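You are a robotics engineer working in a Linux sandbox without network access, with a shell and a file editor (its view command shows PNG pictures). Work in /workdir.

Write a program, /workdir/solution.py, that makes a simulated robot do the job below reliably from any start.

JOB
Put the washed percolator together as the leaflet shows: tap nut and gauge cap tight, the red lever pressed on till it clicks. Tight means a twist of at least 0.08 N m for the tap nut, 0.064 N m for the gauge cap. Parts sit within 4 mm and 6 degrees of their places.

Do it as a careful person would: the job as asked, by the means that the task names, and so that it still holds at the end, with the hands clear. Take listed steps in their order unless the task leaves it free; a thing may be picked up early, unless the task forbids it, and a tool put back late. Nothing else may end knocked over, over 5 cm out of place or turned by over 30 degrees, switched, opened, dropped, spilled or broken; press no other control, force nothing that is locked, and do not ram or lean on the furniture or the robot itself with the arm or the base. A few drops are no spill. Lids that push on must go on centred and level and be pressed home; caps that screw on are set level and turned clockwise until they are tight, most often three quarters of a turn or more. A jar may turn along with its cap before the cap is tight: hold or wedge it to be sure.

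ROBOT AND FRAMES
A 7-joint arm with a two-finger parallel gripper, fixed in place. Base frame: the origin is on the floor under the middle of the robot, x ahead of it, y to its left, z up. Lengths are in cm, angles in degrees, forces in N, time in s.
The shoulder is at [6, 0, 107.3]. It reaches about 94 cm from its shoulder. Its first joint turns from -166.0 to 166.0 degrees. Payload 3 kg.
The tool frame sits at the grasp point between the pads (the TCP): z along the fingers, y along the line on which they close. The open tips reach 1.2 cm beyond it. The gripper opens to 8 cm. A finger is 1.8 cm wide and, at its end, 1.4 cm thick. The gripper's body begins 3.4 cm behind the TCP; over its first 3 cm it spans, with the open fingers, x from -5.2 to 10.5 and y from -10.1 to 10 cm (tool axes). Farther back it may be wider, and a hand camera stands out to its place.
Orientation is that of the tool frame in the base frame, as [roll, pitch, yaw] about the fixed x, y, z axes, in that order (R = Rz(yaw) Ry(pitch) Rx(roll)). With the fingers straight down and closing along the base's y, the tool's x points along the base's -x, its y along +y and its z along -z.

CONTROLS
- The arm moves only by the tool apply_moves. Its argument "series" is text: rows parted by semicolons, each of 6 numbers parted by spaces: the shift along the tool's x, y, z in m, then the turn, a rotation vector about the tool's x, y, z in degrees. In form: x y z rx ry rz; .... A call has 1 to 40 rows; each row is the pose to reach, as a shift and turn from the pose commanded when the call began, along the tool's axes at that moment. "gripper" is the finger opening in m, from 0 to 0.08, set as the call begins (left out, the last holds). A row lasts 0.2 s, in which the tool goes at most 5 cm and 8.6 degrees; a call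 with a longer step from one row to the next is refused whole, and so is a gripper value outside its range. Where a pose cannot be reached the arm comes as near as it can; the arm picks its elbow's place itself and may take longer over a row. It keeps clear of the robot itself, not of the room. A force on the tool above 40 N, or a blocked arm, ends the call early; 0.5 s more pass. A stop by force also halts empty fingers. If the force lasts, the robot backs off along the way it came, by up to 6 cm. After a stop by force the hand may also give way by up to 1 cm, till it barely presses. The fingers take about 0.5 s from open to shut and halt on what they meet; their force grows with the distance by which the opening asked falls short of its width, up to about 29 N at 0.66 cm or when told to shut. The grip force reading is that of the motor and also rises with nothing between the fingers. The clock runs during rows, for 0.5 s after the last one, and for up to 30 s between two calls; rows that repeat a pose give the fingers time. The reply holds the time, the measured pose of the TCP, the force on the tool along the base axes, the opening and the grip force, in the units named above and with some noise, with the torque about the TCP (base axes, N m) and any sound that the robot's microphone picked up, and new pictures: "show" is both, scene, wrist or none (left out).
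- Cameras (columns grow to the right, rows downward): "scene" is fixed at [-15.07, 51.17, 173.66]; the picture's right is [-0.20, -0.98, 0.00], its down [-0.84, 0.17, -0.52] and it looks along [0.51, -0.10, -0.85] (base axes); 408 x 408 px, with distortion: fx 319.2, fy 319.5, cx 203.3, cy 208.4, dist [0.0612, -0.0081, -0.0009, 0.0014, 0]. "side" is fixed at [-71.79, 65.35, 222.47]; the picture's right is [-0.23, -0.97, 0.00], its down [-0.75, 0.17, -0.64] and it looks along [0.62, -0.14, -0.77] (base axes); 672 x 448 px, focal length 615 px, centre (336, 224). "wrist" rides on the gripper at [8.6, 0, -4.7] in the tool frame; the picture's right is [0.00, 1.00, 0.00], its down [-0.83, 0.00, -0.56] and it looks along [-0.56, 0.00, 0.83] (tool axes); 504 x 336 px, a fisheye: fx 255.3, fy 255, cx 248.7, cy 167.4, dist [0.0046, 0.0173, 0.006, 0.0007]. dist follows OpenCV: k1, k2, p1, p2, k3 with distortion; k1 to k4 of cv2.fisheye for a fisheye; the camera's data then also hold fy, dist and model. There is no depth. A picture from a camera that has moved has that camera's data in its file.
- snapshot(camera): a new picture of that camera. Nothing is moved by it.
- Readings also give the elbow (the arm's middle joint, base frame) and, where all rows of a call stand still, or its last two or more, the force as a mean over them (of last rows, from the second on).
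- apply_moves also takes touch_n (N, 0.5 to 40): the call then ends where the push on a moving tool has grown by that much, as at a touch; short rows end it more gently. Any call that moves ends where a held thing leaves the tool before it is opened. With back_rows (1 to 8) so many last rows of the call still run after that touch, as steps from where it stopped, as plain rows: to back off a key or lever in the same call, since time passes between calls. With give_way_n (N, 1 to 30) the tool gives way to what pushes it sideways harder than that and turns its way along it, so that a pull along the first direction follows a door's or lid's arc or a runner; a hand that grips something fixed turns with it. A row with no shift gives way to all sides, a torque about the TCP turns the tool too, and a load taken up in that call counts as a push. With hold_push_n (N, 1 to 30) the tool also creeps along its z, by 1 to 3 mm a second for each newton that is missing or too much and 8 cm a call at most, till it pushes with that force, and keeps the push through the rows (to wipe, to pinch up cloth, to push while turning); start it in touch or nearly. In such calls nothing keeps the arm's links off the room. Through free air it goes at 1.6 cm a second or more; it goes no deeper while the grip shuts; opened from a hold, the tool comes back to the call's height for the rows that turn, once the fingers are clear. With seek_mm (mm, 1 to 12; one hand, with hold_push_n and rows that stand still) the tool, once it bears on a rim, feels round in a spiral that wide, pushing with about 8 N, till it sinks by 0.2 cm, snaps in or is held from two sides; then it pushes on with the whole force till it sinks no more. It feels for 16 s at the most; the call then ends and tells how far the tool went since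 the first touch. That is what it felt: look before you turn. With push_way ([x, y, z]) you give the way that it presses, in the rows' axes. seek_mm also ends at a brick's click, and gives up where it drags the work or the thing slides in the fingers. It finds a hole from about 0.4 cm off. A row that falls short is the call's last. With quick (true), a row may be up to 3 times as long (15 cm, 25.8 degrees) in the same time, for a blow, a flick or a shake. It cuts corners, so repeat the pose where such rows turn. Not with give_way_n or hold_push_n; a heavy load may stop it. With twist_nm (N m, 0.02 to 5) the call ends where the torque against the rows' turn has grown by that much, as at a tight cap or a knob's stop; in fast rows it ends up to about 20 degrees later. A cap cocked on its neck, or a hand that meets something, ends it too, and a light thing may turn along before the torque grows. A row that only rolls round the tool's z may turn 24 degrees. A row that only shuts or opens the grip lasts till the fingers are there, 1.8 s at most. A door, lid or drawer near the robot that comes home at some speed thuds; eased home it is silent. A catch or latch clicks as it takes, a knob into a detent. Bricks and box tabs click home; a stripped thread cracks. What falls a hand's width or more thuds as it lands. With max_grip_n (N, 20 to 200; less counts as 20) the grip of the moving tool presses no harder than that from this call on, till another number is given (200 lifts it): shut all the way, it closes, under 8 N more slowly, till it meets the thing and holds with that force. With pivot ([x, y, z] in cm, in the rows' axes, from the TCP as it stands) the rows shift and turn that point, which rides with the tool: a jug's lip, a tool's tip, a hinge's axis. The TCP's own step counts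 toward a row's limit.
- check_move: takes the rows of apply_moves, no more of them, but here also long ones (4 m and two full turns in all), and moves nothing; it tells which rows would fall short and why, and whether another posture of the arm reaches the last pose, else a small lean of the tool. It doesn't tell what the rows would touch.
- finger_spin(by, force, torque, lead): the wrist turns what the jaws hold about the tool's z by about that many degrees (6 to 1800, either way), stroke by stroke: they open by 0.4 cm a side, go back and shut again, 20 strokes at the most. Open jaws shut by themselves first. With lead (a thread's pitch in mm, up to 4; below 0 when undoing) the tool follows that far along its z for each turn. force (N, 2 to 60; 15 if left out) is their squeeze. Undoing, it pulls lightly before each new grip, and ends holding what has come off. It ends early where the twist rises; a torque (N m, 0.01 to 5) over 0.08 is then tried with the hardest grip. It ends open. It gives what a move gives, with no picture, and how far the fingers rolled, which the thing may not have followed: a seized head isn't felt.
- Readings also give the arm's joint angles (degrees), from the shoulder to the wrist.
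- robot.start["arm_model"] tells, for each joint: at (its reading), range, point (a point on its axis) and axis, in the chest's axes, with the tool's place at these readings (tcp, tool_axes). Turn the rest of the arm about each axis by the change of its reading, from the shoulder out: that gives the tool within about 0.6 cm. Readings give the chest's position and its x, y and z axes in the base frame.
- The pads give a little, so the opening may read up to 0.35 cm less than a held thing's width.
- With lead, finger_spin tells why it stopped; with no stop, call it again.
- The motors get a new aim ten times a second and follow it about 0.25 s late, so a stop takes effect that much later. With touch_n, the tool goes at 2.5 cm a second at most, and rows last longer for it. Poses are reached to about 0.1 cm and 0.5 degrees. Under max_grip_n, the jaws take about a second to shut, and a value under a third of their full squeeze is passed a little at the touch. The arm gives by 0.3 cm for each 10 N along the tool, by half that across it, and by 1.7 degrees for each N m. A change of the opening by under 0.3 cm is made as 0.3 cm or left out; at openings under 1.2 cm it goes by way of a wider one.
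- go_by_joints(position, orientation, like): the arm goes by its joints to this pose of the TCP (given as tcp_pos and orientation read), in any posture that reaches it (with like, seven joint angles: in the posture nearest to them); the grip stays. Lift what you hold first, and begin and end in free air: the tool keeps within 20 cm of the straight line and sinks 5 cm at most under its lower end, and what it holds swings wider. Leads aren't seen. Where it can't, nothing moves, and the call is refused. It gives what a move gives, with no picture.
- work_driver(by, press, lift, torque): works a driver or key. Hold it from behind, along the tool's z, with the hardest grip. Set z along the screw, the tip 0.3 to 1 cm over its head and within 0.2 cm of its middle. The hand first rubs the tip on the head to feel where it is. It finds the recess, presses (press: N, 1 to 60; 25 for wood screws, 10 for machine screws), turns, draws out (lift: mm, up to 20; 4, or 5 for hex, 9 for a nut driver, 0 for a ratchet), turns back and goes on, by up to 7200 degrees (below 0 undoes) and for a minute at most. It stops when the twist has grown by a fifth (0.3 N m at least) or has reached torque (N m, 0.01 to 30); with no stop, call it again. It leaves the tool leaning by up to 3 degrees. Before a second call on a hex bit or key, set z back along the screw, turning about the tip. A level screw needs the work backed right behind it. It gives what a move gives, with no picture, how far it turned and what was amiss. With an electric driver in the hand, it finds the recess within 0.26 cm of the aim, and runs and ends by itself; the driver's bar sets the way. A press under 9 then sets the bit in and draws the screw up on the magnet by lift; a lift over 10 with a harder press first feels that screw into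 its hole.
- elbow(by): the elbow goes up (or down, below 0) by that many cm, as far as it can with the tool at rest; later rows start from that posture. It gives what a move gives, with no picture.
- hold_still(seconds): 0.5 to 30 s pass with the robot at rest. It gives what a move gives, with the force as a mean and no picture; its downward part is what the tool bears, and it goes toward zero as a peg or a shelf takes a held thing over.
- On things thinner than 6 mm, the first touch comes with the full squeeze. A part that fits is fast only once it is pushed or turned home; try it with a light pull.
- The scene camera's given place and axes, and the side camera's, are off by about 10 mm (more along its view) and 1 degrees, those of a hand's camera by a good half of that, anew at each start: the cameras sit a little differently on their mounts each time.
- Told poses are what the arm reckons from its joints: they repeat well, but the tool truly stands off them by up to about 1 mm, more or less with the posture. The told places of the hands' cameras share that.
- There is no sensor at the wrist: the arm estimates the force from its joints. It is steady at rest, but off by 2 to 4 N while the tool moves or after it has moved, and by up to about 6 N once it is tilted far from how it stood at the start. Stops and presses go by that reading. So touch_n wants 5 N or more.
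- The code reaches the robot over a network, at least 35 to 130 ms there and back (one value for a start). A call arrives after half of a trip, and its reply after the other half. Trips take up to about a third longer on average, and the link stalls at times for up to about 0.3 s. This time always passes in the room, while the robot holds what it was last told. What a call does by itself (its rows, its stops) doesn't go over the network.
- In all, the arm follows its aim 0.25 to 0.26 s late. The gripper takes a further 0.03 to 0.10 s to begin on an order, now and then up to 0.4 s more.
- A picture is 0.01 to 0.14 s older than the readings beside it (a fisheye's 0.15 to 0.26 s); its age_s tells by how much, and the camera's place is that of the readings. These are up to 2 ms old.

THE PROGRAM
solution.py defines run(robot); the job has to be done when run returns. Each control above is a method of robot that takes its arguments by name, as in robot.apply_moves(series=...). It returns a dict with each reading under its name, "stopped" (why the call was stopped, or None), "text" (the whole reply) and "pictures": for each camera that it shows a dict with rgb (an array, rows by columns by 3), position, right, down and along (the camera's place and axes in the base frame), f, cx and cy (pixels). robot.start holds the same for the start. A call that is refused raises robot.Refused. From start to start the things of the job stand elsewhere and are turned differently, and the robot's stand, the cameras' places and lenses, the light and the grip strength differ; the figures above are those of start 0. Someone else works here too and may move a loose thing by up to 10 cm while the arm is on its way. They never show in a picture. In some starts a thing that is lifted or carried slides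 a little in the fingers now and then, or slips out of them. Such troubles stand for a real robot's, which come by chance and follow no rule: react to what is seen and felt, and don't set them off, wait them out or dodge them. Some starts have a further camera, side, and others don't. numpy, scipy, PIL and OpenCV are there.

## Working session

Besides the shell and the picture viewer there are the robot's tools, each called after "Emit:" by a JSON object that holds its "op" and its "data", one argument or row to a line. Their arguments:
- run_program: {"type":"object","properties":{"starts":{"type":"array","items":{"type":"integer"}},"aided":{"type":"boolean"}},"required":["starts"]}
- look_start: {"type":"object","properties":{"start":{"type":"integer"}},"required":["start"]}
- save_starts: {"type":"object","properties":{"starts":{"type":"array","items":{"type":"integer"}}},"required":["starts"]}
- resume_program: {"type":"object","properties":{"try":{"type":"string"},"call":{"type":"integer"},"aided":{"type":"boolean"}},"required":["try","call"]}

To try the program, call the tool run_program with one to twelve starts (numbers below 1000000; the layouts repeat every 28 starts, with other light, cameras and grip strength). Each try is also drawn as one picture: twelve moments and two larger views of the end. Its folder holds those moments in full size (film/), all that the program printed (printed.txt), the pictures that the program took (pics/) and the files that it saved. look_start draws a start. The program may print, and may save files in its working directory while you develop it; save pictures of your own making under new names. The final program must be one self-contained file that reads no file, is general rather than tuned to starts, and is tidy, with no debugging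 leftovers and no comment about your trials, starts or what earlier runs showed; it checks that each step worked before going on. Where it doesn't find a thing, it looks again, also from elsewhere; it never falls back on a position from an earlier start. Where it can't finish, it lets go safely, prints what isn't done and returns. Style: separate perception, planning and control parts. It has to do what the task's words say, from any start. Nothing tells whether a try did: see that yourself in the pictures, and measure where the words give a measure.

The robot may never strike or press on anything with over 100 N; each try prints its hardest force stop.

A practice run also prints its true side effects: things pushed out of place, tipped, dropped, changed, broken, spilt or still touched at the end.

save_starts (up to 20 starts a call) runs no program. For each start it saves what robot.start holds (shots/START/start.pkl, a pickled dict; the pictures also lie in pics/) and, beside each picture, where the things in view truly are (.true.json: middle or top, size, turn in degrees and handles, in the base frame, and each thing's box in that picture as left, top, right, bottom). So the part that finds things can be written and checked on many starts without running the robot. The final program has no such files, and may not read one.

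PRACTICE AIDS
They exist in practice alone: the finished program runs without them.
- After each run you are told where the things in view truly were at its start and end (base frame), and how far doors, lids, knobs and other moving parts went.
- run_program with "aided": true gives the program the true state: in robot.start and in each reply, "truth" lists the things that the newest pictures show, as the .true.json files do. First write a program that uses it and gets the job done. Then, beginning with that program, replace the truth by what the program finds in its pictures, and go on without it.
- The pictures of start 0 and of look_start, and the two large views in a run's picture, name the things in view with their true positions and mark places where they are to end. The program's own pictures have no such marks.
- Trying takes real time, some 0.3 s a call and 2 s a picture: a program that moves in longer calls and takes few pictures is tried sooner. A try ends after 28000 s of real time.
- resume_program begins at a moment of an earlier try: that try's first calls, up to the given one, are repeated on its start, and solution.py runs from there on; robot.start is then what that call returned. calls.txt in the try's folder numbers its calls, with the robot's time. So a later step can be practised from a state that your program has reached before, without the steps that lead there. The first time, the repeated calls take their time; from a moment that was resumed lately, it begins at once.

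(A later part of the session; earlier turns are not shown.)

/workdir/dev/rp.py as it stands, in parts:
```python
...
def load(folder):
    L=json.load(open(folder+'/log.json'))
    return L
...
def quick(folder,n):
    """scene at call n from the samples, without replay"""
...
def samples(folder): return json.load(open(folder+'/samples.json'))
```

```bash
cd /workdir && cat src/c_vision.py; cat dev/rp.py; cat dev/build.sh
```

```text
# ======================================================================================
# Perception: pictures of the hand camera, and shapes found in them
# ======================================================================================

DIRECTIONS = 8
CLOSE_IN = (4, 2.5, 1.5, 1.5)


def hand_shape(opening):
    gap, shape = opening / 2, box((-3.2, 3.2), (-10.2, 10.2), (-10, -3.4))
    for s in (1, -1):
        shape += box((-0.9, 0.9), (s * gap, s * (gap + 1.4)), (-1.0, 1.2))
        shape += box((-1.05, 1.05), (s * (gap + 0.3), s * (gap + 2.7)), (-3.6, -1.0))
    return shape


@dataclass
class Calibration:
    """From the camera's told pose to its true one, and gains that take out its colour cast."""
    correction: Pose = Pose()
    gains: tuple = (1.0, 1.0, 1.0)


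class View:
    """A fisheye picture, the camera's pose, and how far it sees past what stands in its way."""

    def __init__(self, picture, hand, opening, calibration):
        axes = np.array([picture[key] for key in ("right", "down", "along")]).T
        self.told = Pose(picture["position"], Rotation.from_matrix(axes).as_matrix())
        self.hand, self.camera = hand, self.told @ calibration.correction
        self.focal = np.array([picture["f"], picture.get("fy", picture["f"])])
        self.centre = np.array([picture["cx"], picture["cy"]])
        self.bends = np.array([*picture["dist"][3::-1], 1.0])
        self.rgb = cv2.GaussianBlur((picture["rgb"] * np.array(calibration.gains)).astype(np.float32),
                                    (0, 0), 0.6)
        self.depth = self.depth_to(hand_shape(opening).moved(hand))

    def depth_to(self, shape):
        height, width = self.rgb.shape[:2]
        pixels = np.stack(np.meshgrid(np.arange(1, width + 1, 3), np.arange(1, height + 1, 3)), -1)
        return ndimage.minimum_filter(shape.entry(self.camera.p, self.rays(pixels)), 3, mode="constant")

    def past(self, shape):
        """The same view with a further shape in its way."""
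        view = copy(self)
        view.depth = np.minimum(self.depth, self.depth_to(shape))
        return view

    @cached_property
    def edge_maps(self):
        """For each direction, how clear an edge across it lies at or next to each pixel."""
        image = cv2.GaussianBlur(self.rgb, (0, 0), 0.6)
        light = cv2.GaussianBlur(image.mean(2), (0, 0), 2) + 30
        du, dv = (cv2.Sobel(image, -1, k, 1 - k, scale=1 / 8) for k in (1, 0))
        ways = heading(np.arange(DIRECTIONS) * 180 / DIRECTIONS).astype(np.float32)
        slopes = np.array([norm(du * c + dv * s) / light for c, s, _ in ways])
        across = np.maximum(slopes - np.roll(slopes, DIRECTIONS // 2, 0) - 0.015, 0)
        return np.array([cv2.GaussianBlur(x / (x + 0.05), (0, 0), 0.8) for x in across])

    @cached_property
    def colours(self):
        red, green, blue = np.moveaxis(self.rgb, 2, 0)
        total = (red + green + blue + 15) / 100
        return np.stack([(red - blue) / total, (2 * green - red - blue) / total, self.rgb.max(2)], -1)

    def shows(self, tint, pixels):
        """How well the colour at these pixels fits a tint (0 to 1)."""
        colours, (low, high) = self.colours[self.cells(pixels)], np.transpose(tint)
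        return np.clip(1 - (np.maximum(low - colours, colours - high) / [5, 4, 30]).max(-1), 0, 1)

    def lens(self, points):
        """Pixels of points that are given in the camera's frame."""
        off = np.hypot(points[..., 0], points[..., 1]) + 1e-9
        angle = np.minimum(np.arctan2(off, points[..., 2]), 1.5)
        scale = angle * np.polyval(self.bends, angle ** 2) / off
        return points[..., :2] * scale[..., None] * self.focal + self.centre

    def rays(self, pixels):
        m = (pixels - self.centre) / self.focal
        angle = bent = norm(m) + 1e-9
        for _ in range(8):
            angle = bent / np.polyval(self.bends, angle ** 2)
        local = np.concatenate([m * (np.sin(angle) / bent)[..., None], np.cos(angle)[..., None]], -1)
        return local @ self.camera.R.T

    def cells(self, pixels):
        height, width = self.rgb.shape[:2]
        cells = np.clip(np.rint(pixels), 0, [width - 1, height - 1]).astype(int)
        return cells[..., 1], cells[..., 0]

    def sees(self, points, pose=None):
        """Pixels of points (base frame, or a pose's in the camera's), and if nothing hides them."""
        points = (pose or self.camera.inverse())(points)
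        pixels = self.lens(points)
        row, column = self.cells(pixels)
        return pixels, norm(points) < self.depth[row // 3, column // 3]

    def outline(self, shape, pose):
        """A shape's edges at a pose in the camera's frame, and their outward pixel normals."""
        edges = shape.outline(pose.inverse().p)
        pixels = self.lens(pose(edges["point"]))
        along = unit(self.lens(pose(edges["point"] + 0.01 * edges["along"])) - pixels)
        out = self.lens(pose(edges["point"] + 0.01 * edges["faces"].sum(1))) - pixels
        normals = along[:, ::-1] * [1, -1]
        return edges, normals * np.where((normals * out).sum(1) < 0, -1, 1)[:, None]

    def match(self, shape, pose, reach):
        """Looks for a shape's edges up to `reach` pixels from where they should be.

        Returns the edge points in sight, the pixels found, their normals and weights.
        """
        edges, normals = self.outline(shape, pose)
        pixels, seen = self.sees(edges["point"], pose)
        edges, normals, pixels = edges[seen], normals[seen], pixels[seen]
        if not len(edges):
            return edges, pixels, normals, np.zeros(0)
        steps = np.arange(-reach - 1.75, reach + 1.8, 0.25)
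        probes = (pixels[:, None] + normals[:, None] * steps[:, None]).astype(np.float32)
        colour = cv2.remap(self.rgb, probes, None, cv2.INTER_CUBIC, borderMode=cv2.BORDER_REPLICATE)
        grey, steps = colour.mean(2), steps[7:-7]
        ridges = grey[:, 6:-6] - (grey[:, :-12] + grey[:, 12:]) / 2
        response = np.where(edges["ridge"][:, None], ridges, norm(colour[:, 8:-4] - colour[:, 4:-8]))
        response /= grey.mean(1)[:, None] + 30
        before, middle, after = response[:, :-2], response[:, 1:-1], response[:, 2:]
        peaks = np.where((middle >= before) & (middle > after), middle, 0)
        best = np.arange(len(edges)), (peaks * np.exp(-(steps / reach) ** 2 / 2)).argmax(1)
        bend = np.minimum(before - 2 * middle + after, -1e-9)[best]
        offset = steps[best[1]] + np.clip((before - after)[best] / bend, -1, 1) / 8
        return edges, pixels + normals * offset[:, None], normals, np.clip((peaks[best] - 0.02) / 0.06, 0, 1)

    def inside(self, tint, edges, pixels, normals):
        """Weights that are low where the colour just inside a body's edge isn't its tint."""
        if tint is None:
            return 1.0
        return np.where(edges["body"], 0.2 + 0.8 * self.shows(tint, pixels - 2 * normals), 1)


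def fit_edges(shape, views, relative, spread, reaches):
    """Finds the values x, each within about its spread of 0, at which a shape fits the views.

    relative(x, view) is the shape's pose in the camera's frame.
    """
    x, prior = np.zeros(len(spread)), np.diag((2.0 / np.array(spread)) ** 2)
    for reach in reaches:
        matches = [view.match(shape, relative(x, view), reach) for view in views]

        def misfit(x):
            return np.concatenate([((view.lens(relative(x, view)(edges["point"])) - pixels) * normals).sum(1)
                                   for view, (edges, pixels, normals, _) in zip(views, matches)])

        error, weight = misfit(x), np.concatenate([match[3] for match in matches])
        J = np.stack([misfit(x + d) - error for d in np.eye(len(x)) / 100], 1) * 100
        step = np.zeros(len(x))
        for _ in range(5):
            trusted = J.T * weight / (1 + ((error + J @ step) * 3 / reach) ** 2)
            step = -np.linalg.solve(trusted @ J + prior, trusted @ error + prior @ x)
        x = x + step
    return x


def refine(shape, pose, views, spread, frame, reaches=CLOSE_IN):
    """The pose, shifted and turned in a frame by about the spread at most, that fits best."""
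    x = fit_edges(shape, views, lambda x, view: view.camera.inverse() @ pose.nudged(x, frame),
                  spread, reaches)
    return pose.nudged(x, frame)


def agreement(shape, pose, views, tint=None, least=0.5):
    """The share of a shape's outline, of which `least` should be in sight, that the views show."""
    found = expected = 0
    for view in views:
        relative = view.camera.inverse() @ pose
        edges, pixels, normals, weight = view.match(shape, relative, 1.5)
        off = norm(view.lens(relative(edges["point"])) - pixels)
        found += (weight * view.inside(tint, edges, pixels, normals) / (1 + (off / 0.9) ** 4)).sum()
        expected += max(len(edges), least * len(shape.outline(relative.inverse().p)), 10)
    return found / expected


def scan(shape, R, spots, views, tint=None):
    """How well a shape with axes R matches the views at each of the spots (0 to 1)."""
    score, count, full = np.zeros((3, len(spots)))
    tiles = np.unique((spots - spots.min(0))[:, :2] // 6 @ [1, 1000], return_inverse=True)[1]
    for view in views:
        for tile in range(tiles.max() + 1):
            here = tiles == tile
            edges, normals = view.outline(shape, view.camera.inverse() @ Pose(spots[here].mean(0), R))
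            edges, normals = (x[::len(edges) // 60 + 1] for x in (edges, normals))
            pixels, seen = view.sees(spots[here, None] + edges["point"] @ R.T)
            ways = np.rint(azimuth(normals) * DIRECTIONS / 180).astype(int) % DIRECTIONS
            match = view.edge_maps[(ways, *view.cells(pixels))] * view.inside(tint, edges, pixels, normals)
            score[here] += (match * seen).sum(1)
            count[here] += seen.sum(1)
            full[here] += len(edges)
    return score / np.maximum(count, 0.7 * full + 1)


def tinted(spots, views, tint):
    """Whether each spot shows the tint in all views that see it, and in one at least."""
    seen, fits = [], []
    for view in views:
        pixels, visible = view.sees(spots)
        seen.append(visible)
        fits.append(~visible | (view.shows(tint, pixels) > 0.5))
    return np.any(seen, 0) & np.all(fits, 0)


def busy(spots, views):
    """Whether one of the views shows a clear edge close to each spot."""
    return np.any([ndimage.maximum_filter(view.edge_maps.max(0), 13)[view.cells(view.sees(spots)[0])] > 0.45
                   for view in views], 0)


def find_pot(view, fittings):
    """The pot's rough pose, from its rim, tap and gauge in one view from high up; or None."""
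    ahead = view.camera.p + 30 * view.camera.axis
    spots = grid(at_height(ahead, TABLE_Z), 38, 0.4, np.arange(-1.6, 1.7, 0.8))
    scores = scan(POT_RIM, np.eye(3), spots, [view])
    foot, turns = spots[scores.argmax()], spin(2, np.arange(0, 360, 2))
    fits = [scan(fittings, R, grid(foot, 0.5, 0.5), [view], DARK).max() for R in turns]
    return Pose(foot, turns[np.argmax(fits)]) if scores.max() > 0.48 else None


def calibrate(views, shape, pot):
    """The camera's calibration, the pot's pose and their quality, from views all round the pot."""
    def correction(x):
        return Pose(x[6:9], from_rotvec(x[9:]))

    x = fit_edges(shape, views, lambda x, view: (view.told @ correction(x)).inverse() @ pot.nudged(x[:6], pot),
                  (2, 2, 3, 0.01, 0.01, 3) + (0.7,) * 6, (22, 17, 13, 10, 7, 5, 3, 2, 1.5, 1.5))
    pot, views = pot.nudged(x[:6], pot), [copy(view) for view in views]
    for view in views:
        view.camera = view.told @ correction(x)
    steel = np.median(views[0].rgb[views[0].cells(views[0].sees(grid(pot(RIM_Z * UP), 8, 1))[0])], 0)
    return Calibration(correction(x), tuple(steel.mean() / steel)), pot, agreement(shape, pot, views)


def follow_pot(pot, views):
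    """The pot's pose after a small push; None where the views don't bear it out."""
    pot = refine(POT, pot, views, (0.2, 0.2, 0.01, 0.01, 0.01, 0.7), pot, (6, *CLOSE_IN))
    return pot if agreement(POT, pot, views, least=0.1) > 0.5 else None


LIKELY, FAIR, SURE, CLEAR = 0.45, 0.49, 0.55, 0.72    # qualities of a sighting; the shiny stem need only be fair


@dataclass
class Sighting:
    pose: Pose
    quality: float


def best_first(sightings):
    return sorted(sightings, key=lambda sighting: -sighting.quality)


def sight(part, pose, views, least=0.5):
    """Fits a part that rests about at this pose."""
    tilt = 1.5 if pose.tilt < 5 else 8
    spread = (0.4, 0.4, 0.4, tilt, tilt, 0.01 if part.round else 20)
    pose = refine(part.shape, pose, views, spread, Pose(pose(part.middle), pose.R))
    return Sighting(pose, agreement(part.shape, pose, views, part.tint, least))


def peaks(part, R, feet, views, count):
    """The best few guesses, well apart, of where among the feet a part with axes R is."""
    scores = scan(part.shape, R, feet, views, part.tint) if len(feet) else np.zeros(0)
    for _ in range(count if len(feet) else 0):
        best = scores.argmax()
        yield Sighting(Pose(feet[best], R), scores[best])
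        scores[norm(feet - feet[best]) < 0.8] = 0


def closer(part, guesses, views, least=0.5):
    """Fits the best of the guesses, and the best fit again from round about if it is tilted."""
    found = best_first(sight(part, guess.pose, views, least) for guess in best_first(guesses)[:10])
    if found and found[0].pose.tilt > 4:
        best = found[0].pose
        for turn in (8 if best.tilt > 45 else 3) * np.concatenate([np.eye(3), -np.eye(3)]):
            found.append(sight(part, best.nudged([0, 0, 0, *turn], Pose(best(part.middle), best.R)), views, least))
    return best_first(found)


def tilted(rests, step):
    """Axes for each (tilt, roll), turned all round the upright."""
    return [spin(2, yaw) @ spin(1, tilt) @ spin(2, roll) for tilt, roll in rests for yaw in np.arange(0, 360, step)]


def search(part, views, spots):
    """The best sightings of a part that stands or lies on one of the spots, best first."""
    standing = [spin(2, yaw) for yaw in ((0,) if part.round else range(0, 180, 30))]
    found = []
    for turns in (standing, tilted(part.lying, min(20, 90 / part.length))) if views else ():
        core = part.resting(turns[0]) + turns[0] @ part.middle
        likely = spots if part.wide else spots[tinted(spots + core, views, part.tint)]
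        if part is STEM:
            likely = likely[busy(likely + core, views)]
        guesses = [guess for R in turns
                   for guess in peaks(part, R, likely + part.resting(R), views, 4 if len(turns) == 1 else 1)]
        found = best_first(found + closer(part, guesses, views))
        if (part.wide or part.length > 10) and found and found[0].quality > CLEAR:
            break
    return found


def search_seat(part, views, home, rise):
    """The best sighting of a part that is on its seat, held up above it, or askew on it."""
    feet = grid(home.p, 0.3 * part.radius + 0.1, 0.15, np.arange(-0.3, rise, 0.25))
    found = closer(part, [Sighting(home, 1), *peaks(part, home.R, feet, views, 4)], views, 0.1)[0]
    if found.quality < 0.6:
        reach, step = (1, 0.2) if part.site.any() else (max(6, 9.8 - part.radius), 0.4)
        feet = grid(home.p, reach, step, np.arange(0, rise + 1.5, step))
        guesses = [guess for R in [home.R, *tilted(ASKEW, 30)] for guess in peaks(part, R, feet, views, 1)]
        if part is STEM:
            feet = grid(home.p, 1.2, 0.3, (1.1, 1.4, 1.7))
            guesses += [guess for R in tilted(ON_THE_WALL, 5) for guess in peaks(part, R, feet, views, 1)]
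        askew = closer(part, guesses, views, 0.3)[0]
        if askew.quality > max(found.quality + 0.1, SURE):
            return askew
    return found


def hollowness(part, pose, z, view):
    """How much darker the middle of a part's end face at height z is than its border."""
    middle, border = (np.median(view.rgb[view.cells(view.sees(pose(z * UP + r * spokes(1)))[0])])
                      for r in (0.3 * part.radius, 0.87 * part.radius))
    return (border - middle) / (border + 10)


def tray_spots(views, centre, room):
    """Spots, well apart, on the floor of the blue tray that have this much free room around."""
    step = 0.5
    ticks = np.arange(-28, 28, step)
    spots = centre + np.stack(np.meshgrid(ticks, ticks, [0.0]), -1)[:, :, 0]
    free = ndimage.binary_closing(tinted(spots, views, TRAY_BLUE))
    clear, found = ndimage.distance_transform_edt(free) * step, []
    while clear.max() > room and len(found) < 8:
        found.append(spots[np.unravel_index(clear.argmax(), clear.shape)])
        clear[norm(spots - found[-1]) < 3] = 0
    return found


def centred(grip):
    """A part's pose in the hand's frame once the pads have pushed it to the middle and squared it."""
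    axis, across = unit(grip.axis * [1, 0, 1]), np.array([0.0, 1.0, 0.0])
    if abs(grip.axis[1]) > 0.7:
        return Pose(R=from_rotvec(np.degrees(np.cross(grip.axis, np.sign(grip.axis[1]) * across)))) @ grip
    R = np.column_stack([np.cross(across, axis), across, axis])
    R = R @ spin(2, 90 * np.round(azimuth((R.T @ grip.R)[:, 0]) / 90))
    held = -grip.p @ grip.axis
    return Pose(grip(held * UP) * [1, 0, 1] - held * axis, R)


def sight_held(part, view, grip):
    """Where a part now sits between the fingers, in the hand's frame, and how sure that is.

    One view tells little about depth, so a turn is only believed where no plain slide fits.
    """
    hand = view.hand
    level = Pose(hand.p, spin(2, facing_of(hand)))

    def best(turns, slides, spread):
        guesses = []
        for turn in turns:
            pose = hand @ Pose(R=spin(1, turn)) @ grip
            feet = pose.p + slides @ level.R.T
            scores = scan(part.shape, pose.R, feet, [view], part.tint)
            guesses.append(Sighting(Pose(feet[scores.argmax()], pose.R), scores.max()))
        poses = [refine(part.shape, guess.pose, [view], spread, level) for guess in best_first(guesses)[:4]]
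        return best_first(Sighting(hand.inverse() @ pose, agreement(part.shape, pose, [view], part.tint, 0.25))
                          for pose in poses)[0]

    snug, sinks = (0.03, 0.05, 0.15, 0.4, 0.6, 0.01), np.arange(-2, 0.5, 0.1)
    kept, sunk = best([0], AXIS[None], snug), best([0], sinks[:, None] * UP, snug)
    found = sunk if sunk.quality > kept.quality + 0.08 else kept
    if found.quality < 0.6:
        slides = np.array([(x, 0, z) for x in np.arange(-1, 1.01, 0.1) for z in sinks])
        swung = best(np.arange(-30, 31, 3 if part.length < 10 else 1), slides, (0.2, 0.05, 0.2, 0.4, 3, 0.01))
        if swung.quality > found.quality + 0.2 and norm(swung.pose.axis - grip.axis) * part.length > 0.5:
            return swung
    return found


def seat_shift(shape, view):
    """How far, on the level, the fitting that a part goes on is seen to stand off where it is thought to be."""
    if view.sees(shape.outline(view.camera.p)["point"])[1].mean() < 0.15:
        return np.zeros(3)
    seen = refine(shape, Pose(), [view], (0.15, 0.15, 0.02, 1e-3, 1e-3, 1e-3), Pose())
    if agreement(shape, seen, [view], least=0.25) < 0.3:
        raise Trouble("the percolator is no longer where it was")
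    return seen.p


def squared(part, pose):
    """The pose set exactly upright, if a short part's tilt is too small to be told."""
    if part.length > 10 or pose.tilt > 3:
        return pose
    return Pose(pose(part.grip_z * UP) - part.grip_z * UP, spin(2, azimuth(pose.R[:, 0])))


# replay of a try's log: rp(folder, upto) runs the present code against the logged replies
exec(open('/workdir/dev/v0.py').read())
import json
from PIL import Image
class Done(BaseException): pass
import functools
@functools.lru_cache(64)
def load(folder):
    L=json.load(open(folder+'/log.json'))
    return L
def snaps(folder): return [n for n,x in enumerate(load(folder)) if x[0]=='snapshot']
def pic(folder,L,n):
    n=sorted(int(os.path.basename(x)[:3]) for x in glob.glob(folder+'/pics/*wrist.png'))[1:][snaps(folder).index(n)]
    p=json.load(open('%s/pics/%03d_wrist.json'%(folder,n))); p['rgb']=np.array(Image.open('%s/pics/%03d_wrist.png'%(folder,n)).convert('RGB')); return p
class Replay:
    replay=True
    class Refused(Exception): pass
    def __init__(s,folder,upto=1e9): s.f=folder; s.L=load(folder); s.start=s.L[0][2]; s.n=0; s.upto=upto
    def __getattr__(s,name):
        def call(**k):
            s.n+=1
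            if s.n>=len(s.L) or s.n>s.upto or s.L[s.n][0]!=name: print('replay ends at',s.n,name); raise Done()
            r=s.L[s.n][2]
            if not isinstance(r,dict): raise s.Refused(r)
            r=dict(r)
            if name=='snapshot': r['pictures']={'wrist':pic(s.f,s.L,s.n)}
            return r
        return call
def hand_at(L,n):
    while 'tcp_pos' not in L[n][2]: n-=1
    r=L[n][2]; return Pose(r['tcp_pos'],Rotation.from_euler('xyz',r['orientation'],degrees=True).as_matrix()),r['grip_width']
def vw(folder,L,n,cal): return View(pic(folder,L,n),*hand_at(L,n),cal)
def state(folder):
    S=json.load(open(folder+'/state.json')); P=lambda x:Pose(*x)
    return Calibration(P(S['cal']),tuple(S['gains'])),P(S['pot'])

TOLD=Pose([8.6,0,-4.7],spin(2,90)@spin(0,-34.0))
def vj(folder,n,w,cal=None):
    cal=cal or state(folder)[0]; p=pic(folder,None,n)
    told=Pose(p['position'],Rotation.from_matrix(np.array([p[k] for k in('right','down','along')]).T).as_matrix())
    return View(p,told@TOLD.inverse(),w,cal)
def replay(folder,upto):
    global job
    os.makedirs('/tmp/rp',exist_ok=True); R=Replay(os.path.abspath(folder),upto); job=Job(R)
    try:
        job.eye.survey(); job.eye.take_stock()
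        for part in PARTS: job.fit(part)
    except (Done,Trouble) as e: pass
    return job
def quick(folder,n):
    """scene at call n from the samples, without replay"""
    L=load(folder); cal,pot=state(folder); R=Replay(folder); R.start=[x[2] for x in L[:n+1] if 'orientation' in x[2]][-1]; R.n=n; job=Job(R); job.eye.calibration=cal; sc=job.scene; sc.pot=pot
    job.eye.mount=TOLD@cal.correction
    for s in samples(folder):
        if s['ns'][-1]<=n and (s['q']>.5 or s['kind']=='sight_held'):
            sc.pot=PP(s['pot']); p=BY[s['part']]
            if s['kind']=='sight_held': sc.poses.pop(p,None); job.hold(p,PP(s['pose']))
            else:
                sc.poses[p]=PP(s['pose']); job.hold(None,None)
                if s['kind']=='search_seat' and p not in sc.fitted: sc.fitted.append(p)
    return job
PP=lambda x:Pose(x[0],from_rotvec(x[1])); BY={p.name:p for p in PARTS}
def samples(folder): return json.load(open(folder+'/samples.json'))
#!/bin/bash
cd /workdir; LC_ALL=C; cat $(ls src/*.py | sort) > solution.py
[ "$1" = final ] || cat dev/tail.py >> solution.py
python3 -m py_compile solution.py && wc -l solution.py
```

```bash
cd /workdir && cat runs/046_start125/printed.txt | cut -c1-220 | tail -60; cat src/b_shapes.py | sed -n 60,192p
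```

```text
pump stem: a part slipped out of the fingers
pump stem: there is no free way to the place
pump stem: there is no free way to the place
pump stem: there is no free way to the place
pump stem: there is no free way to the place
pump stem: there is no free way to the place
pump stem: there is no free way to the place
pump stem: there is no free way to the place
pump stem: there is no free way to the place
Stopped: the pump stem could not be fitted. Not done: pump stem, filter basket, spreader plate, percolator lid


def spokes(radius):
    count = int(28 + 6 * radius)
    return heading(np.arange(count) * 360 / count)


def turned(*profile):
    """A convex body of revolution through (height, radius) pairs."""
    around = spokes(max(radius for _, radius in profile))
    return hull(np.concatenate([radius * around + z * UP for z, radius in profile]))


def drum(bottom, top, radius):
    return turned((bottom, radius), (top, radius))


def box(xs, ys, zs, bevel=0.0):
    corners = np.array([[x, y, z] for x in xs for y in ys for z in zs], float)
    inward = bevel * np.sign(corners.mean(0) - corners)
    return hull(np.concatenate([corners + inward * cut for cut in 1 - np.eye(3)]))


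def ring(z, radius, side=1, ridge=False, sunk=0.0):
    """A hole's edge or a thin bright ridge on an upper (side 1) or lower (-1) face at height z."""
    return Shape(edges=[(radius * spoke + (z - side * sunk) * UP, np.cross(UP, spoke), [side * UP] * 2,
                         True, False, ridge, sunk) for spoke in spokes(radius)])


# The pot's frame stands on the table under its middle, with x towards the tap.
TABLE_Z, TRAY_FLOOR, TRAY_LIP, RIM_Z, TAP_Z = 74.0, 0.8, 1.1, 24.6, 12.2
HOLDER_RADIUS, HOLDER_HEIGHT = 1.5, 3.0    # of the socket that the sight tube waits in
TAP, GAUGE = 17.47 * heading(0), 13.5 * heading(45)
POT_WALL = Shape([box((9.75, 10.0), (-1.8, 1.8), (0, RIM_Z - 0.2)).moved(Pose(R=spin(2, turn))).bodies[0]
                  for turn in range(0, 360, 20)])
POT_RIM = ring(RIM_Z - 0.07, 9.83, ridge=True)
POT_FITTINGS = (POT_WALL + (drum(8.9, TAP_Z, 1.59) + ring(TAP_Z, 1.09, sunk=0.25)).moved(Pose(TAP))
                + (drum(22.3, RIM_Z, 1.04) + ring(RIM_Z, 0.64, sunk=0.16)).moved(Pose(GAUGE)))
POT = POT_FITTINGS + POT_RIM + ring(9.3, 2.82, ridge=True)

# Colours, as ranges of warmth (red over blue, %), greenness (%) and brightness.
PALE, DARK = ((-5, 3), (-2, 2), (70, 999)), ((-18, 4), (-4, 1), (0, 120))
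RED, SKY = ((5, 99), (-99, -15), (40, 999)), ((-19, -9), (2, 8), (70, 999))
MIRROR, TRAY_BLUE = ((-20, 13), (-4, 3), (35, 999)), ((-20, -8), (-4, 0), (75, 999))
PLAY = 1.2    # by which the fingers open wider than a part


@dataclass(eq=False)
class Part:
    """A loose part. Its frame is at its foot, with z along its axis as it is fitted."""
    name: str
    shape: Shape
    tint: tuple
    bulk: tuple           # (bottom, top, radius) of the drums that cover it
    side: int             # of the pot where it is looked for first: 1 left, -1 right
    site: np.ndarray      # its axis in the pot's frame when it is fitted
    heights: tuple        # of its foot: as it enters, when it is let go or worked, and when home
    grip_z: float         # where the fingers take it,
    widths: tuple         # how wide it is there and wherever else it may be held,
    max_lean: float = 0   # and how far they may lean from its axis while it is fitted
    shank: float = 0      # how much deeper they may take it
    max_drop: float = 0   # how much higher it may be let go where the hand has no room
    lying: tuple = ()     # (tilt, roll) in which it rests when it doesn't stand
    waists: tuple = ()    # (z, width) where it is taken across as it lies
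    round: bool = True

    @property
    def length(self):
        return max(top for _, top, _ in self.bulk)

    @property
    def radius(self):
        return max(radius for _, _, radius in self.bulk)

    @property
    def wide(self):
        return self.radius > 3

    @property
    def middle(self):
        return UP * self.length / 2

    @property
    def opening(self):
        return max(self.widths) + PLAY

    @property
    def distance(self):
        """From how far the camera sees it best."""
        return 13 + 0.55 * max(self.length, 2 * self.radius)

    def lowest(self, pose):
        return pose(self.shape.edges["point"])[:, 2].min()

    def resting(self, R):
        """From the spot of a surface under its middle to its foot, as it rests with axes R."""
        return at_height(-R @ self.middle, -self.lowest(Pose(R=R)))


AXIS = np.zeros(3)
LEVEL, ASKEW, ON_THE_WALL = ((90, 0),), ((6, 0), (13, 0), (22, 0)), ((35, 0), (39, 0), (43, 0))
PLUNGER = Part("tap plunger", turned((0, 0.78), (0.35, 1.0), (2.05, 1.0)) + drum(2.05, 4.88, 0.5),
               PALE, ((0, 2.05, 1.0), (2.05, 4.88, 0.5)), 1, TAP, (TAP_Z, 9.9, 9.4),
               grip_z=4.2, widths=(1.0, 2.0), max_lean=45, max_drop=1.2, lying=LEVEL, waists=((1.0, 2.0),))
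NUT = Part("tap nut", drum(0, 1.83, 2.05) + ring(1.83, 0.53) + ring(0, 1.65, -1),
           DARK, ((0, 1.83, 2.05),), 1, TAP, (14.3, 11.8, 11.2), grip_z=1.6, widths=(4.15,),
           lying=LEVEL, waists=((0.9, 4.15),))
LEVER = Part("tap lever", drum(0, 1.55, 1.04) + box((-0.48, 0.48), (-0.97, 0.97), (1.3, 4.55), 0.2)
             + ring(0, 0.62, -1), RED, ((0, 1.55, 1.05), (1.55, 4.6, 1.0)), 1, TAP, (14.3, 13.55, 13.15),
             grip_z=3.5, widths=(1.9, 0.96, 2.08), lying=((91, 90), (100, 0), (76, 90)),
             waists=((0.8, 2.08),), round=False)
TUBE = Part("sight tube", drum(0, 16.6, 0.61), SKY, ((0, 16.6, 0.61),), -1, GAUGE, (RIM_Z, 9.8, 9.55),
            grip_z=16.0, widths=(1.2,), max_lean=45, max_drop=0.6, lying=LEVEL,
            waists=tuple((z, 1.2) for z in (8.3, 12.5, 4, 15.5, 1)))
CAP = Part("gauge cap", turned((0, 1.47), (2.95, 1.47), (3.1, 1.33)) + ring(0, 1.1, -1), DARK,
           ((0, 3.1, 1.5),), 1, GAUGE, (26.15, 24.2, 23.6), grip_z=2.6, widths=(3.0,),
           lying=LEVEL, waists=((1.55, 3.0),))
STEM = Part("pump stem", drum(0, 0.9, 2.22) + drum(0.9, 15.15, 0.49) + drum(7.0, 7.15, 1.32), MIRROR,
            ((0, 0.9, 2.22), (0.9, 15.15, 0.5), (6.8, 7.15, 1.32)), -1, AXIS, (9.3, 8.1, 8.0),
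            grip_z=14.4, widths=(1.0,), max_lean=30, shank=1.2, max_drop=0.6, lying=((97, 0),),
            waists=((4, 1.0), (10, 1.0), (13.5, 1.0), (0.45, 4.45)))
BASKET = Part("filter basket", drum(0, 5, 7) + ring(5, 0.9, sunk=0.1) + ring(5, 0.52, sunk=0.1), PALE,
              ((0, 5, 7),), -1, AXIS, (23.15, 16.8, 15.2), grip_z=4.8, widths=(1.8,), max_lean=15, max_drop=1.8,
              lying=ASKEW)
PLATE = Part("spreader plate", drum(0, 0.35, 7.19) + drum(0.35, 2.03, 1.08) + ring(2.03, 0.52), PALE,
             ((0, 0.35, 7.19), (0.35, 2.03, 1.08)), -1, AXIS, (23.15, 20.25, 20.22),
             grip_z=1.8, widths=(2.15,), max_lean=10, max_drop=1.2, lying=ASKEW)
LID = Part("percolator lid", drum(0, 1.2, 9.4) + turned((1.2, 10.3), (2.7, 2)) + drum(3.6, 5.06, 1.66), PALE,
           ((0, 1.6, 10.3), (1.6, 2.7, 7), (2.7, 5.06, 1.66)), 1, AXIS, (RIM_Z, 23.7, 23.68),
           grip_z=4.3, widths=(3.3,), lying=ASKEW)
PARTS = (PLUNGER, NUT, LEVER, TUBE, CAP, STEM, BASKET, PLATE, LID)
```

```bash
cd /workdir && cat runs/046_start115/printed.txt | cut -c1-200 | head -70
```

```text
gauge cap: it does not sit right
gauge cap: it does not sit right
gauge cap: it does not sit right
gauge cap: it does not sit right
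gauge cap: it does not sit right
gauge cap: it does not sit right
gauge cap: it does not sit right
gauge cap: it does not sit right
spreader plate: the spreader plate is no longer where it was
The percolator is put together.
```

```bash
cd /workdir && cat > dev/u1.py <<'EOF'
exec(open('/workdir/dev/rp.py').read())
f='runs/046_start125'
L=load(f)
for n in range(280,min(len(L),330)):
    x=L[n]
    r=x[2]
    if isinstance(r,dict) and 'tcp_pos' in r: print(n,x[0],np.round(r['tcp_pos'],1),np.round(r['orientation']),r['grip_width'],r['stopped'],np.round(r['joint angles']))
    else: print(n,x[0])
job=quick(f,297); sc=job.scene
print(sc.held, [p.name for p in sc.poses], sc.pot.p, sc.front)
EOF
timeout 550 python3 dev/u1.py 2>&1 | cut -c1-200
```

```text
280 apply_moves [62.4 27.1 99.4] [ 180.    0. -110.] 0.0 None [ 16.  18.  11. 107.  -4.  56. -42.]
281 snapshot
282 apply_moves [68.2 33.  94.9] [180. -30. 150.] 0.0 None [20. 49.  3. 63. 21. 88. 48.]
283 snapshot
284 apply_moves [ 24.4  52.6 100.5] [180. -15. -72.] 0.0 None [ 45.  14.  30. 110. -16.  71. -26.]
285 snapshot
286 apply_moves [ 19.2  54.8 100.5] [-180.  -15. -142.] 0.0 None [ 52.  14.  24. 109.   3.  69.  36.]
287 snapshot
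288 apply_moves [ 19.2  54.8 100.4] [-180.  -15. -142.] 2.21 None [ 52.  14.  24. 109.   3.  69.  36.]
289 apply_moves [67.5 31.8 92.8] [180. -37. 135.] 2.21 None [16. 45.  4. 74. 31. 80. 53.]
290 snapshot
291 apply_moves [67.6 31.8 92.8] [-180.  -37.  135.] 2.21 None [16. 45.  3. 73. 30. 81. 54.]
292 apply_moves [67.6 31.8 92.9] [180. -37. 135.] 2.21 None [16. 45.  4. 74. 31. 80. 54.]
293 apply_moves [67.6 31.9 92.7] [180. -37. 135.] 2.21 None [16. 45.  4. 74. 31. 80. 54.]
294 apply_moves [65.6 33.8 89. ] [180. -37. 135.] 2.21 None [18. 46.  4. 79. 32. 75. 52.]
295 apply_moves [65.6 33.8 89. ] [-180.  -36.  135.] 0.91 None [18. 46.  4. 79. 31. 75. 53.]
296 apply_moves [65.7 33.8 94. ] [-180.  -37.  135.] 0.91 None [18. 42.  4. 78. 31. 79. 55.]
297 snapshot
298 apply_moves [65.5 33.6 98. ] [-180.  -37.  135.] 0.91 None [17. 39.  4. 77. 31. 82. 57.]
299 apply_moves [ 64.9  33.5 102. ] [-180.  -37.  135.] 0.91 None [17. 36.  5. 76. 31. 86. 59.]
300 apply_moves [ 64.2  33.2 106. ] [-180.  -37.  135.] 0.91 None [17. 33.  5. 76. 31. 89. 61.]
301 apply_moves [ 61.4  32.3 116. ] [-180.  -37.  135.] 0.91 None [16. 25.  5. 74. 31. 97. 65.]
302 go_by_joints [ 58.2  31.  124. ] [-180.  -37.  135.] 0.91 None [ 15.  19.   6.  72.  32. 105.  69.]
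303 apply_moves [ 58.2  31.  124. ] [-180.  -37.  135.] 0.91 None [ 15.  19.   6.  72.  32. 105.  69.]
304 apply_moves [ 52.4  28.9 134. ] [-180.  -37.  135.] 0.91 None [ 13.  11.   6.  68.  35. 115.  75.]
305 go_by_joints [ 55.   29.9 130. ] [-180.  -37.  135.] 0.91 None [ 14.  14.   6.  70.  34. 110.  73.]
306 apply_moves [ 55.   29.8 130. ] [-180.  -37.  135.] 0.91 None [ 14.  14.   6.  70.  34. 110.  73.]
307 apply_moves [ 47.8  27.2 140. ] [-180.  -37.  135.] 0.91 None [ 12.   6.   6.  66.  38. 121.  79.]
308 go_by_joints [ 55.   29.8 130. ] [-180.  -37.  135.] 0.91 None [ 13.  14.   6.  70.  34. 110.  73.]
309 apply_moves [ 55.1  29.7 130. ] [-180.  -37.  135.] 0.91 None [ 13.  15.   6.  69.  34. 111.  73.]
310 apply_moves [ 52.5  28.8 134. ] [-180.  -37.  135.] 0.91 None [ 13.  11.   6.  68.  35. 115.  75.]
311 apply_moves [ 44.1  25.7 144. ] [-180.  -37.  135.] 0.91 None [ 11.   3.   6.  64.  40. 126.  82.]
312 go_by_joints [ 52.5  28.8 130. ] [-180.  -37.  135.] 0.91 None [ 12.   8.   7.  78.  34. 109.  71.]
313 apply_moves [ 52.5  28.7 130. ] [-180.  -37.  135.] 0.91 None [ 12.   8.   7.  78.  34. 109.  71.]
314 apply_moves [ 44.9  26.  139.9] [-180.  -37.  135.] 0.91 None [ 11.  -1.   6.  75.  38. 120.  77.]
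315 go_by_joints [ 52.5  28.7 130. ] [-180.  -37.  135.] 0.91 None [ 12.   8.   7.  78.  34. 109.  71.]
316 apply_moves [ 52.5  28.7 130. ] [-179.  -37.  135.] 0.91 None [ 12.   8.   7.  78.  34. 109.  71.]
317 apply_moves [ 44.9  25.9 140. ] [-179.  -37.  135.] 0.91 None [ 11.  -0.   6.  74.  38. 120.  77.]
318 go_by_joints [ 52.5  28.6 130. ] [-180.  -37.  135.] 0.91 None [ 12.   8.   7.  78.  34. 109.  71.]
319 apply_moves [ 52.5  28.6 130. ] [-179.  -37.  135.] 0.91 None [ 12.   8.   7.  78.  34. 109.  71.]
320 apply_moves [ 49.9  27.7 134. ] [-179.  -37.  135.] 0.91 None [ 11.   5.   7.  76.  35. 114.  73.]
321 apply_moves [ 41.   24.6 144. ] [-179.  -37.  135.] 0.91 None [ 10.  -4.   6.  72.  40. 126.  80.]
322 go_by_joints [ 49.8  27.7 130. ] [-179.  -38.  134.] 0.91 None [ 38.   3. -21.  85.  36. 109.  69.]
323 apply_moves [ 49.8  27.7 130. ] [-179.  -37.  135.] 0.91 None [ 38.   3. -21.  85.  35. 109.  69.]
324 apply_moves [ 43.9  25.5 140. ] [-179.  -37.  135.] 0.91 None [ 38.  -3. -20.  76.  36. 120.  77.]
325 go_by_joints [ 49.8  27.7 130. ] [-179.  -37.  135.] 0.91 None [ 37.   3. -19.  85.  35. 109.  69.]
326 apply_moves [ 49.8  27.7 130. ] [-179.  -37.  135.] 0.91 None [ 37.   3. -19.  85.  35. 109.  69.]
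327 apply_moves [ 43.8  25.6 140. ] [-179.  -37.  135.] 0.91 None [ 36.  -3. -18.  77.  36. 120.  77.]
328 go_by_joints [ 49.8  27.7 130. ] [-180.  -37.  135.] 0.91 None [ 35.   3. -18.  85.  35. 109.  69.]
329 apply_moves [ 49.8  27.7 130. ] [-179.  -37.  135.] 0.91 None [ 35.   3. -18.  85.  35. 109.  69.]
Part(name='pump stem', shape=<__main__.Shape object at 0x7f2bd666f290>, tint=((-20, 13), (-4, 3), (35, 999)), bulk=((0, 0.9, 2.22), (0.9, 15.15, 0.5), (6.8, 7.15, 1.32)), side=-1, site=array([0., 0., 
```

```bash
cd /workdir && cat > dev/u2.py <<'EOF'
exec(open('/workdir/dev/rp.py').read())
import time
f='runs/046_start125'
L=load(f)
for s in samples(f)[-8:]: print(s['kind'],s['part'],s['ns'],round(s['q'],2),np.round(s['pose'][0],1),np.round(s['pose'][1]))
for n in range(len(L)-14,len(L)):
    x=L[n]; r=x[2]
    if isinstance(r,dict) and 'tcp_pos' in r: print(n,x[0],np.round(r['tcp_pos'],1),np.round(r['orientation']),r['grip_width'],r['stopped'],np.round(r['joint angles']))
    else: print(n,x[0])
job=quick(f,295); sc=job.scene
print(sc.held and sc.held.name, [(p.name,np.round(x.p,1)) for p,x in sc.poses.items()], sc.pot.p, sc.front, [p.name for p in sc.fitted])
EOF
timeout 550 python3 dev/u2.py 2>&1 | cut -c1-600; cat dev/tail.py
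```

```text
sight_held gauge cap [232] 0.9 [-0.1  0.   2.6] [ -0. 180.   0.]
search_seat gauge cap [253, 255] 0.7 [53.3 30.  97.7] [  -0.    0. -134.]
search pump stem [257, 259] 0.71 [88.1 18.5 74.7] [-0.  0.  0.]
sight_held pump stem [269] 0.8 [-3.6 -0.  13.3] [-178.   -0.  -23.]
search_seat pump stem [273, 275] 0.41 [53.3 43.4 81.6] [  -0.   -0. -134.]
search pump stem [277, 279] 0.69 [65.5 34.  74. ] [-0. -0. -0.]
search pump stem [281, 283] 0.78 [65.5 33.9 73.9] [-0. -0. -0.]
sight_held pump stem [297] 0.42 [-8.8  0.1 12.3] [106. 106.  35.]
352 go_by_joints [ 48.6  27.4 130. ] [-179.  -37.  135.] 0.89 None [ 25.   1.  -7.  87.  34. 109.  69.]
353 apply_moves [ 48.6  27.4 130. ] [-179.  -37.  135.] 0.89 None [ 25.   1.  -7.  87.  34. 109.  69.]
354 apply_moves [ 43.6  25.5 140. ] [-179.  -37.  136.] 0.89 None [ 24.  -2.  -7.  76.  37. 121.  77.]
355 go_by_joints [ 48.6  27.4 130. ] [-179.  -37.  135.] 0.89 None [ 24.   1.  -6.  87.  34. 109.  69.]
356 apply_moves [ 48.6  27.4 130. ] [-179.  -37.  135.] 0.89 None [ 24.   1.  -6.  87.  34. 109.  69.]
357 apply_moves [ 43.5  25.6 140. ] [-179.  -37.  135.] 0.89 None [ 23.  -3.  -6.  76.  37. 121.  77.]
358 go_by_joints [ 48.6  27.4 130. ] [-179.  -37.  135.] 0.89 None [ 23.   1.  -5.  87.  34. 109.  69.]
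359 apply_moves [ 48.6  27.4 130. ] [-179.  -37.  135.] 0.89 None [ 23.   1.  -5.  87.  34. 109.  69.]
360 apply_moves [ 54.8  29.8 130. ] [-179.  -37.  135.] 0.89 None [ 22.  14.  -5.  69.  36. 112.  71.]
361 apply_moves [ 59.8  31.6 113.6] [-180.  -36.  135.] 0.89 None [26. 21. -8. 83. 35. 94. 61.]
362 apply_moves [ 60.6  32.  111.2] [-180.  -36.  135.] 0.89 stopped in row 8: the force on the tool changed by as much as was asked; the commanded pose now lies on the row's line, as far along as the tool got [26. 23. -8. 83. 35. 92. 60.]
363 apply_moves [ 60.5  31.9 111.2] [-180.  -37.  134.] 0.89 stopped in row 4: the force on the tool changed by as much as was asked; the commanded pose now lies on the row's line, as far along as the tool got [26. 23. -8. 83. 35. 92. 60.]
364 apply_moves [ 60.5  31.9 111.2] [-180.  -37.  134.] 2.09 None [26. 23. -8. 83. 35. 92. 60.]
365 apply_moves [ 59.2  31.4 115.2] [-180.  -37.  134.] 2.09 None [26. 20. -7. 83. 35. 96. 62.]
None [('percolator lid', array([32.5, 66.2, 74.6])), ('spreader plate', array([70. ,  9.2, 74.7])), ('filter basket', array([74.5, 27.4, 74.7])), ('tap plunger', array([41.1, 31.4, 83.4])), ('tap nut', array([41. , 31.3, 85.2])), ('tap lever', array([41. , 31.2, 87.3])), ('sight tube', array([53.5, 30.3, 83.5])), ('gauge cap', array([53.3, 30. , 97.7])), ('pump stem', array([65.5, 33.9, 73.9]))] [53.21 43.49 73.92] -134.61100002625264 ['tap plunger', 'tap nut', 'tap lever', 'sight tube', 'gauge cap']


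# ---------------------------------------------------------------- dev tracing
import json, pickle, re, time as _time, traceback
_LOG=[]; _T=open('trace.txt','w'); _depth=[0]; _S={}
def _w(*a): _T.write(' '*_depth[0]+' '.join(str(x) for x in a)+'\n'); _T.flush()
def _f(v,n=2): return '['+' '.join(f'{x:.{n}f}' for x in v)+']'
def _pp(P,rel=True):
    pot=_S['job'].scene.pot if rel else None
    Q=pot.inverse()@P if pot is not None else P
    return _f(Q.p)+' t%.1f y%.0f'%(Q.tilt,azimuth(Q.R[:,0]) if Q.tilt<45 else azimuth(Q.axis))
def _gp(G): return _f(G.p)+' lean %.1f side %.1f'%(np.degrees(np.arctan2(G.axis[0],-G.axis[2])),np.degrees(np.arcsin(G.axis[1])))
class _Proxy:
    def __init__(s,r): s.r=r; s.Refused=r.Refused; s.start=r.start; s.n=0; s.truth={}; _LOG.append(('start',{},r.start))
    def __getattr__(s,name):
        def call(**k):
            s.n+=1
            try: rep=getattr(s.r,name)(**k)
            except s.Refused as e: _LOG.append((name,k,e.args)); _w('#%d'%s.n,name,'REFUSED',e); raise
            _LOG.append((name,k,rep))
            for t in (rep.get('truth') or []) if name=='snapshot' else []:
                o=s.truth.get(t['name']); s.truth[t['name']]=t
                if o and norm(np.array(o['centre'])-t['centre'])>0.9 and t['name']!=_S.get('last'): _w('MOVED',t['name'],o['centre'],t['centre'],'#%d'%s.n)
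            if name!='snapshot':
                o={a:b for a,b in k.items() if a not in('series','position','orientation','like')}
                snd=[l for l in rep['text'].split('\n') if re.search('sound|heard|click|thud|crack|microph',l)]
                if name=='finger_spin' and rep['stopped']: snd=[l for l in rep['text'].split('\n') if 'roll' in l][:1]+snd
                if o or rep['stopped'] or snd or name!='apply_moves':
                    pot=_S['job'].scene.pot; p=np.array(rep['tcp_pos']); p=pot.inverse()(p) if pot is not None else p
                    _w('#%d %.0fs'%(s.n,rep['time']),name[:6],*[f'{a}={b:.3g}' for a,b in o.items() if np.isscalar(b)],_f(p),'F',_f(rep['contact_force'],0),'w%.2f'%rep['grip_width'],('TOUCH' if 'changed by as much' in (rep['stopped'] or '') else (rep['stopped'] or '')[:70]),*snd)
            return rep
        return call
def _wrap(owner,name,show=None,head=None):
    f=owner[name] if isinstance(owner,dict) else getattr(owner,name)
    def g(*a,**k):
        if head and name not in('attempt','secure'): _w('>',name,head(*a),'#%d'%_S['robot'].n)
        if head: _depth[0]+=1
        try: r=f(*a,**k)
        except Trouble as e: _w('!!',name,e); raise
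        finally:
            if head: _depth[0]-=1
        if show: _w('=',name,show(r,*a))
        return r
    if isinstance(owner,dict): owner[name]=g
    else: setattr(owner,name,g)
_G=globals()
def _th(part,P):
    t=_S['robot'].truth.get(part.name)
    return '' if not t else ' dz%.2f t%d/%.0f'%(part.lowest(P)-t['foot_top_z'][0],t['tilt'],P.tilt)
def _tr(part):
    t=_S['robot'].truth.get(part.name)
    return '' if not t else ' truth %s z%.1f t%d'%(_f(_S['job'].scene.pot.inverse()(np.array(t['centre']))[:2],1),t['foot_top_z'][0]-74,t['tilt'])
_wrap(_G,'calibrate',lambda r,*a:'%d views q%.2f %s'%(len(a[0]),r[2],_pp(r[1],False)))
_wrap(_G,'search',lambda r,p,v,*a:'%s %dv '%(p.name,len(v))+('q%.2f %s'%(r[0].quality,_pp(r[0].pose)) if r else 'none')+_tr(p))
_wrap(_G,'search_seat',lambda r,p,v,*a:'%s %dv q%.2f %s'%(p.name,len(v),r.quality,_pp(r.pose))+_tr(p))
_wrap(_G,'sight_held',lambda r,p,v,g:'q%.2f %s was %s'%(r.quality,_gp(r.pose),_gp(g))+_th(p,v.hand@r.pose))
_wrap(_G,'follow_pot',lambda r,*a:_pp(r) if r else 'none')
_wrap(_G,'seat_shift',lambda r,*a:_f(r))
_wrap(_G,'hollowness',lambda r,*a:'%.2f'%r)
_wrap(_G,'tray_spots',lambda r,*a:len(r))
_wrap(_G,'plan_transfer',lambda r,*a:'none' if not r else ' '.join('%.1f %s'%(o.penalty,_pp(o.hand)) for o in r))
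_wrap(Eye,'confirm',lambda r,s,p,P:_f(r.p-P.p))
for _n in ('fit','attempt','retake','secure','pick','rearrange','insert','screw','press','recover','aim'):
    if hasattr(Job,_n): _wrap(Job,_n,head=lambda s,p=None,*a:getattr(p,'name',''))
def _keep(r,*a):
    json.dump({'cal':[r[0].correction.p.tolist(),r[0].correction.R.tolist()],'gains':[float(g) for g in r[0].gains],'pot':[r[1].p.tolist(),r[1].R.tolist()]},open('state.json','w')); return ''
_wrap(_G,'calibrate',_keep)
_SM=[]
_view=Eye.view
def _v(s):
    v=_view(s); v.n=_S['robot'].n; return v
Eye.view=_v
def _P(P): return [P.p.round(3).tolist(),to_rotvec(P.R).round(3).tolist()]
def _sample(name,get):
    f=_G[name]
    def g(part,views,*a):
        r=f(part,views,*a); s=get(r); t=_S['robot'].truth.get(part.name) or {}
        if s: _SM.append(dict(kind=name,part=part.name,ns=[v.n for v in (views if isinstance(views,list) else [views])],pose=_P(s.pose),q=round(float(s.quality),3),was=_P(a[0]) if isinstance(a[0],Pose) else None,pot=_P(_S['job'].scene.pot),fitted={p.name:_P(_S['job'].scene.poses[p]) for p in _S['job'].scene.fitted} if name!='search' else {},truth=[t.get(k) for k in('centre','foot_top_z','tilt')]))
        return r
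    _G[name]=g
_sample('search',lambda r:r and r[0]); _sample('search_seat',lambda r:r); _sample('sight_held',lambda r:r)
_hold=Job.hold
def _h(s,p,g):
    if p: _S['last']=p.name
    _hold(s,p,g)
Job.hold=_h
_init=Job.__init__
def _i(s,r): _S['job']=s; _init(s,r)
Job.__init__=_i
_run=run
def run(robot):
    _S['robot']=_Proxy(robot); t0=_time.process_time()
    try: _run(_S['robot'])
    except Exception: _w(traceback.format_exc()); print('CRASH',traceback.format_exc()[-300:])
    finally:
        if getattr(robot,'replay',None) is not True: json.dump(_SM,open('samples.json','w'),separators=(',',':'))
        _w('cpu %.0f'%(_time.process_time()-t0))
        if getattr(robot,'replay',None) is not True: json.dump([(n,{},{k:v for k,v in r.items() if k not in('truth','text','elbow','chest axes','chest position','arm_model','pictures')}|{'text':'heard: snap'*('snap' in r.get('text',''))} if isinstance(r,dict) else r) for n,_,r in _LOG],open('log.json','w'),separators=(',',':'),default=lambda o:None if getattr(o,'ndim',0)==3 else o.tolist() if hasattr(o,'tolist') else str(o))
```

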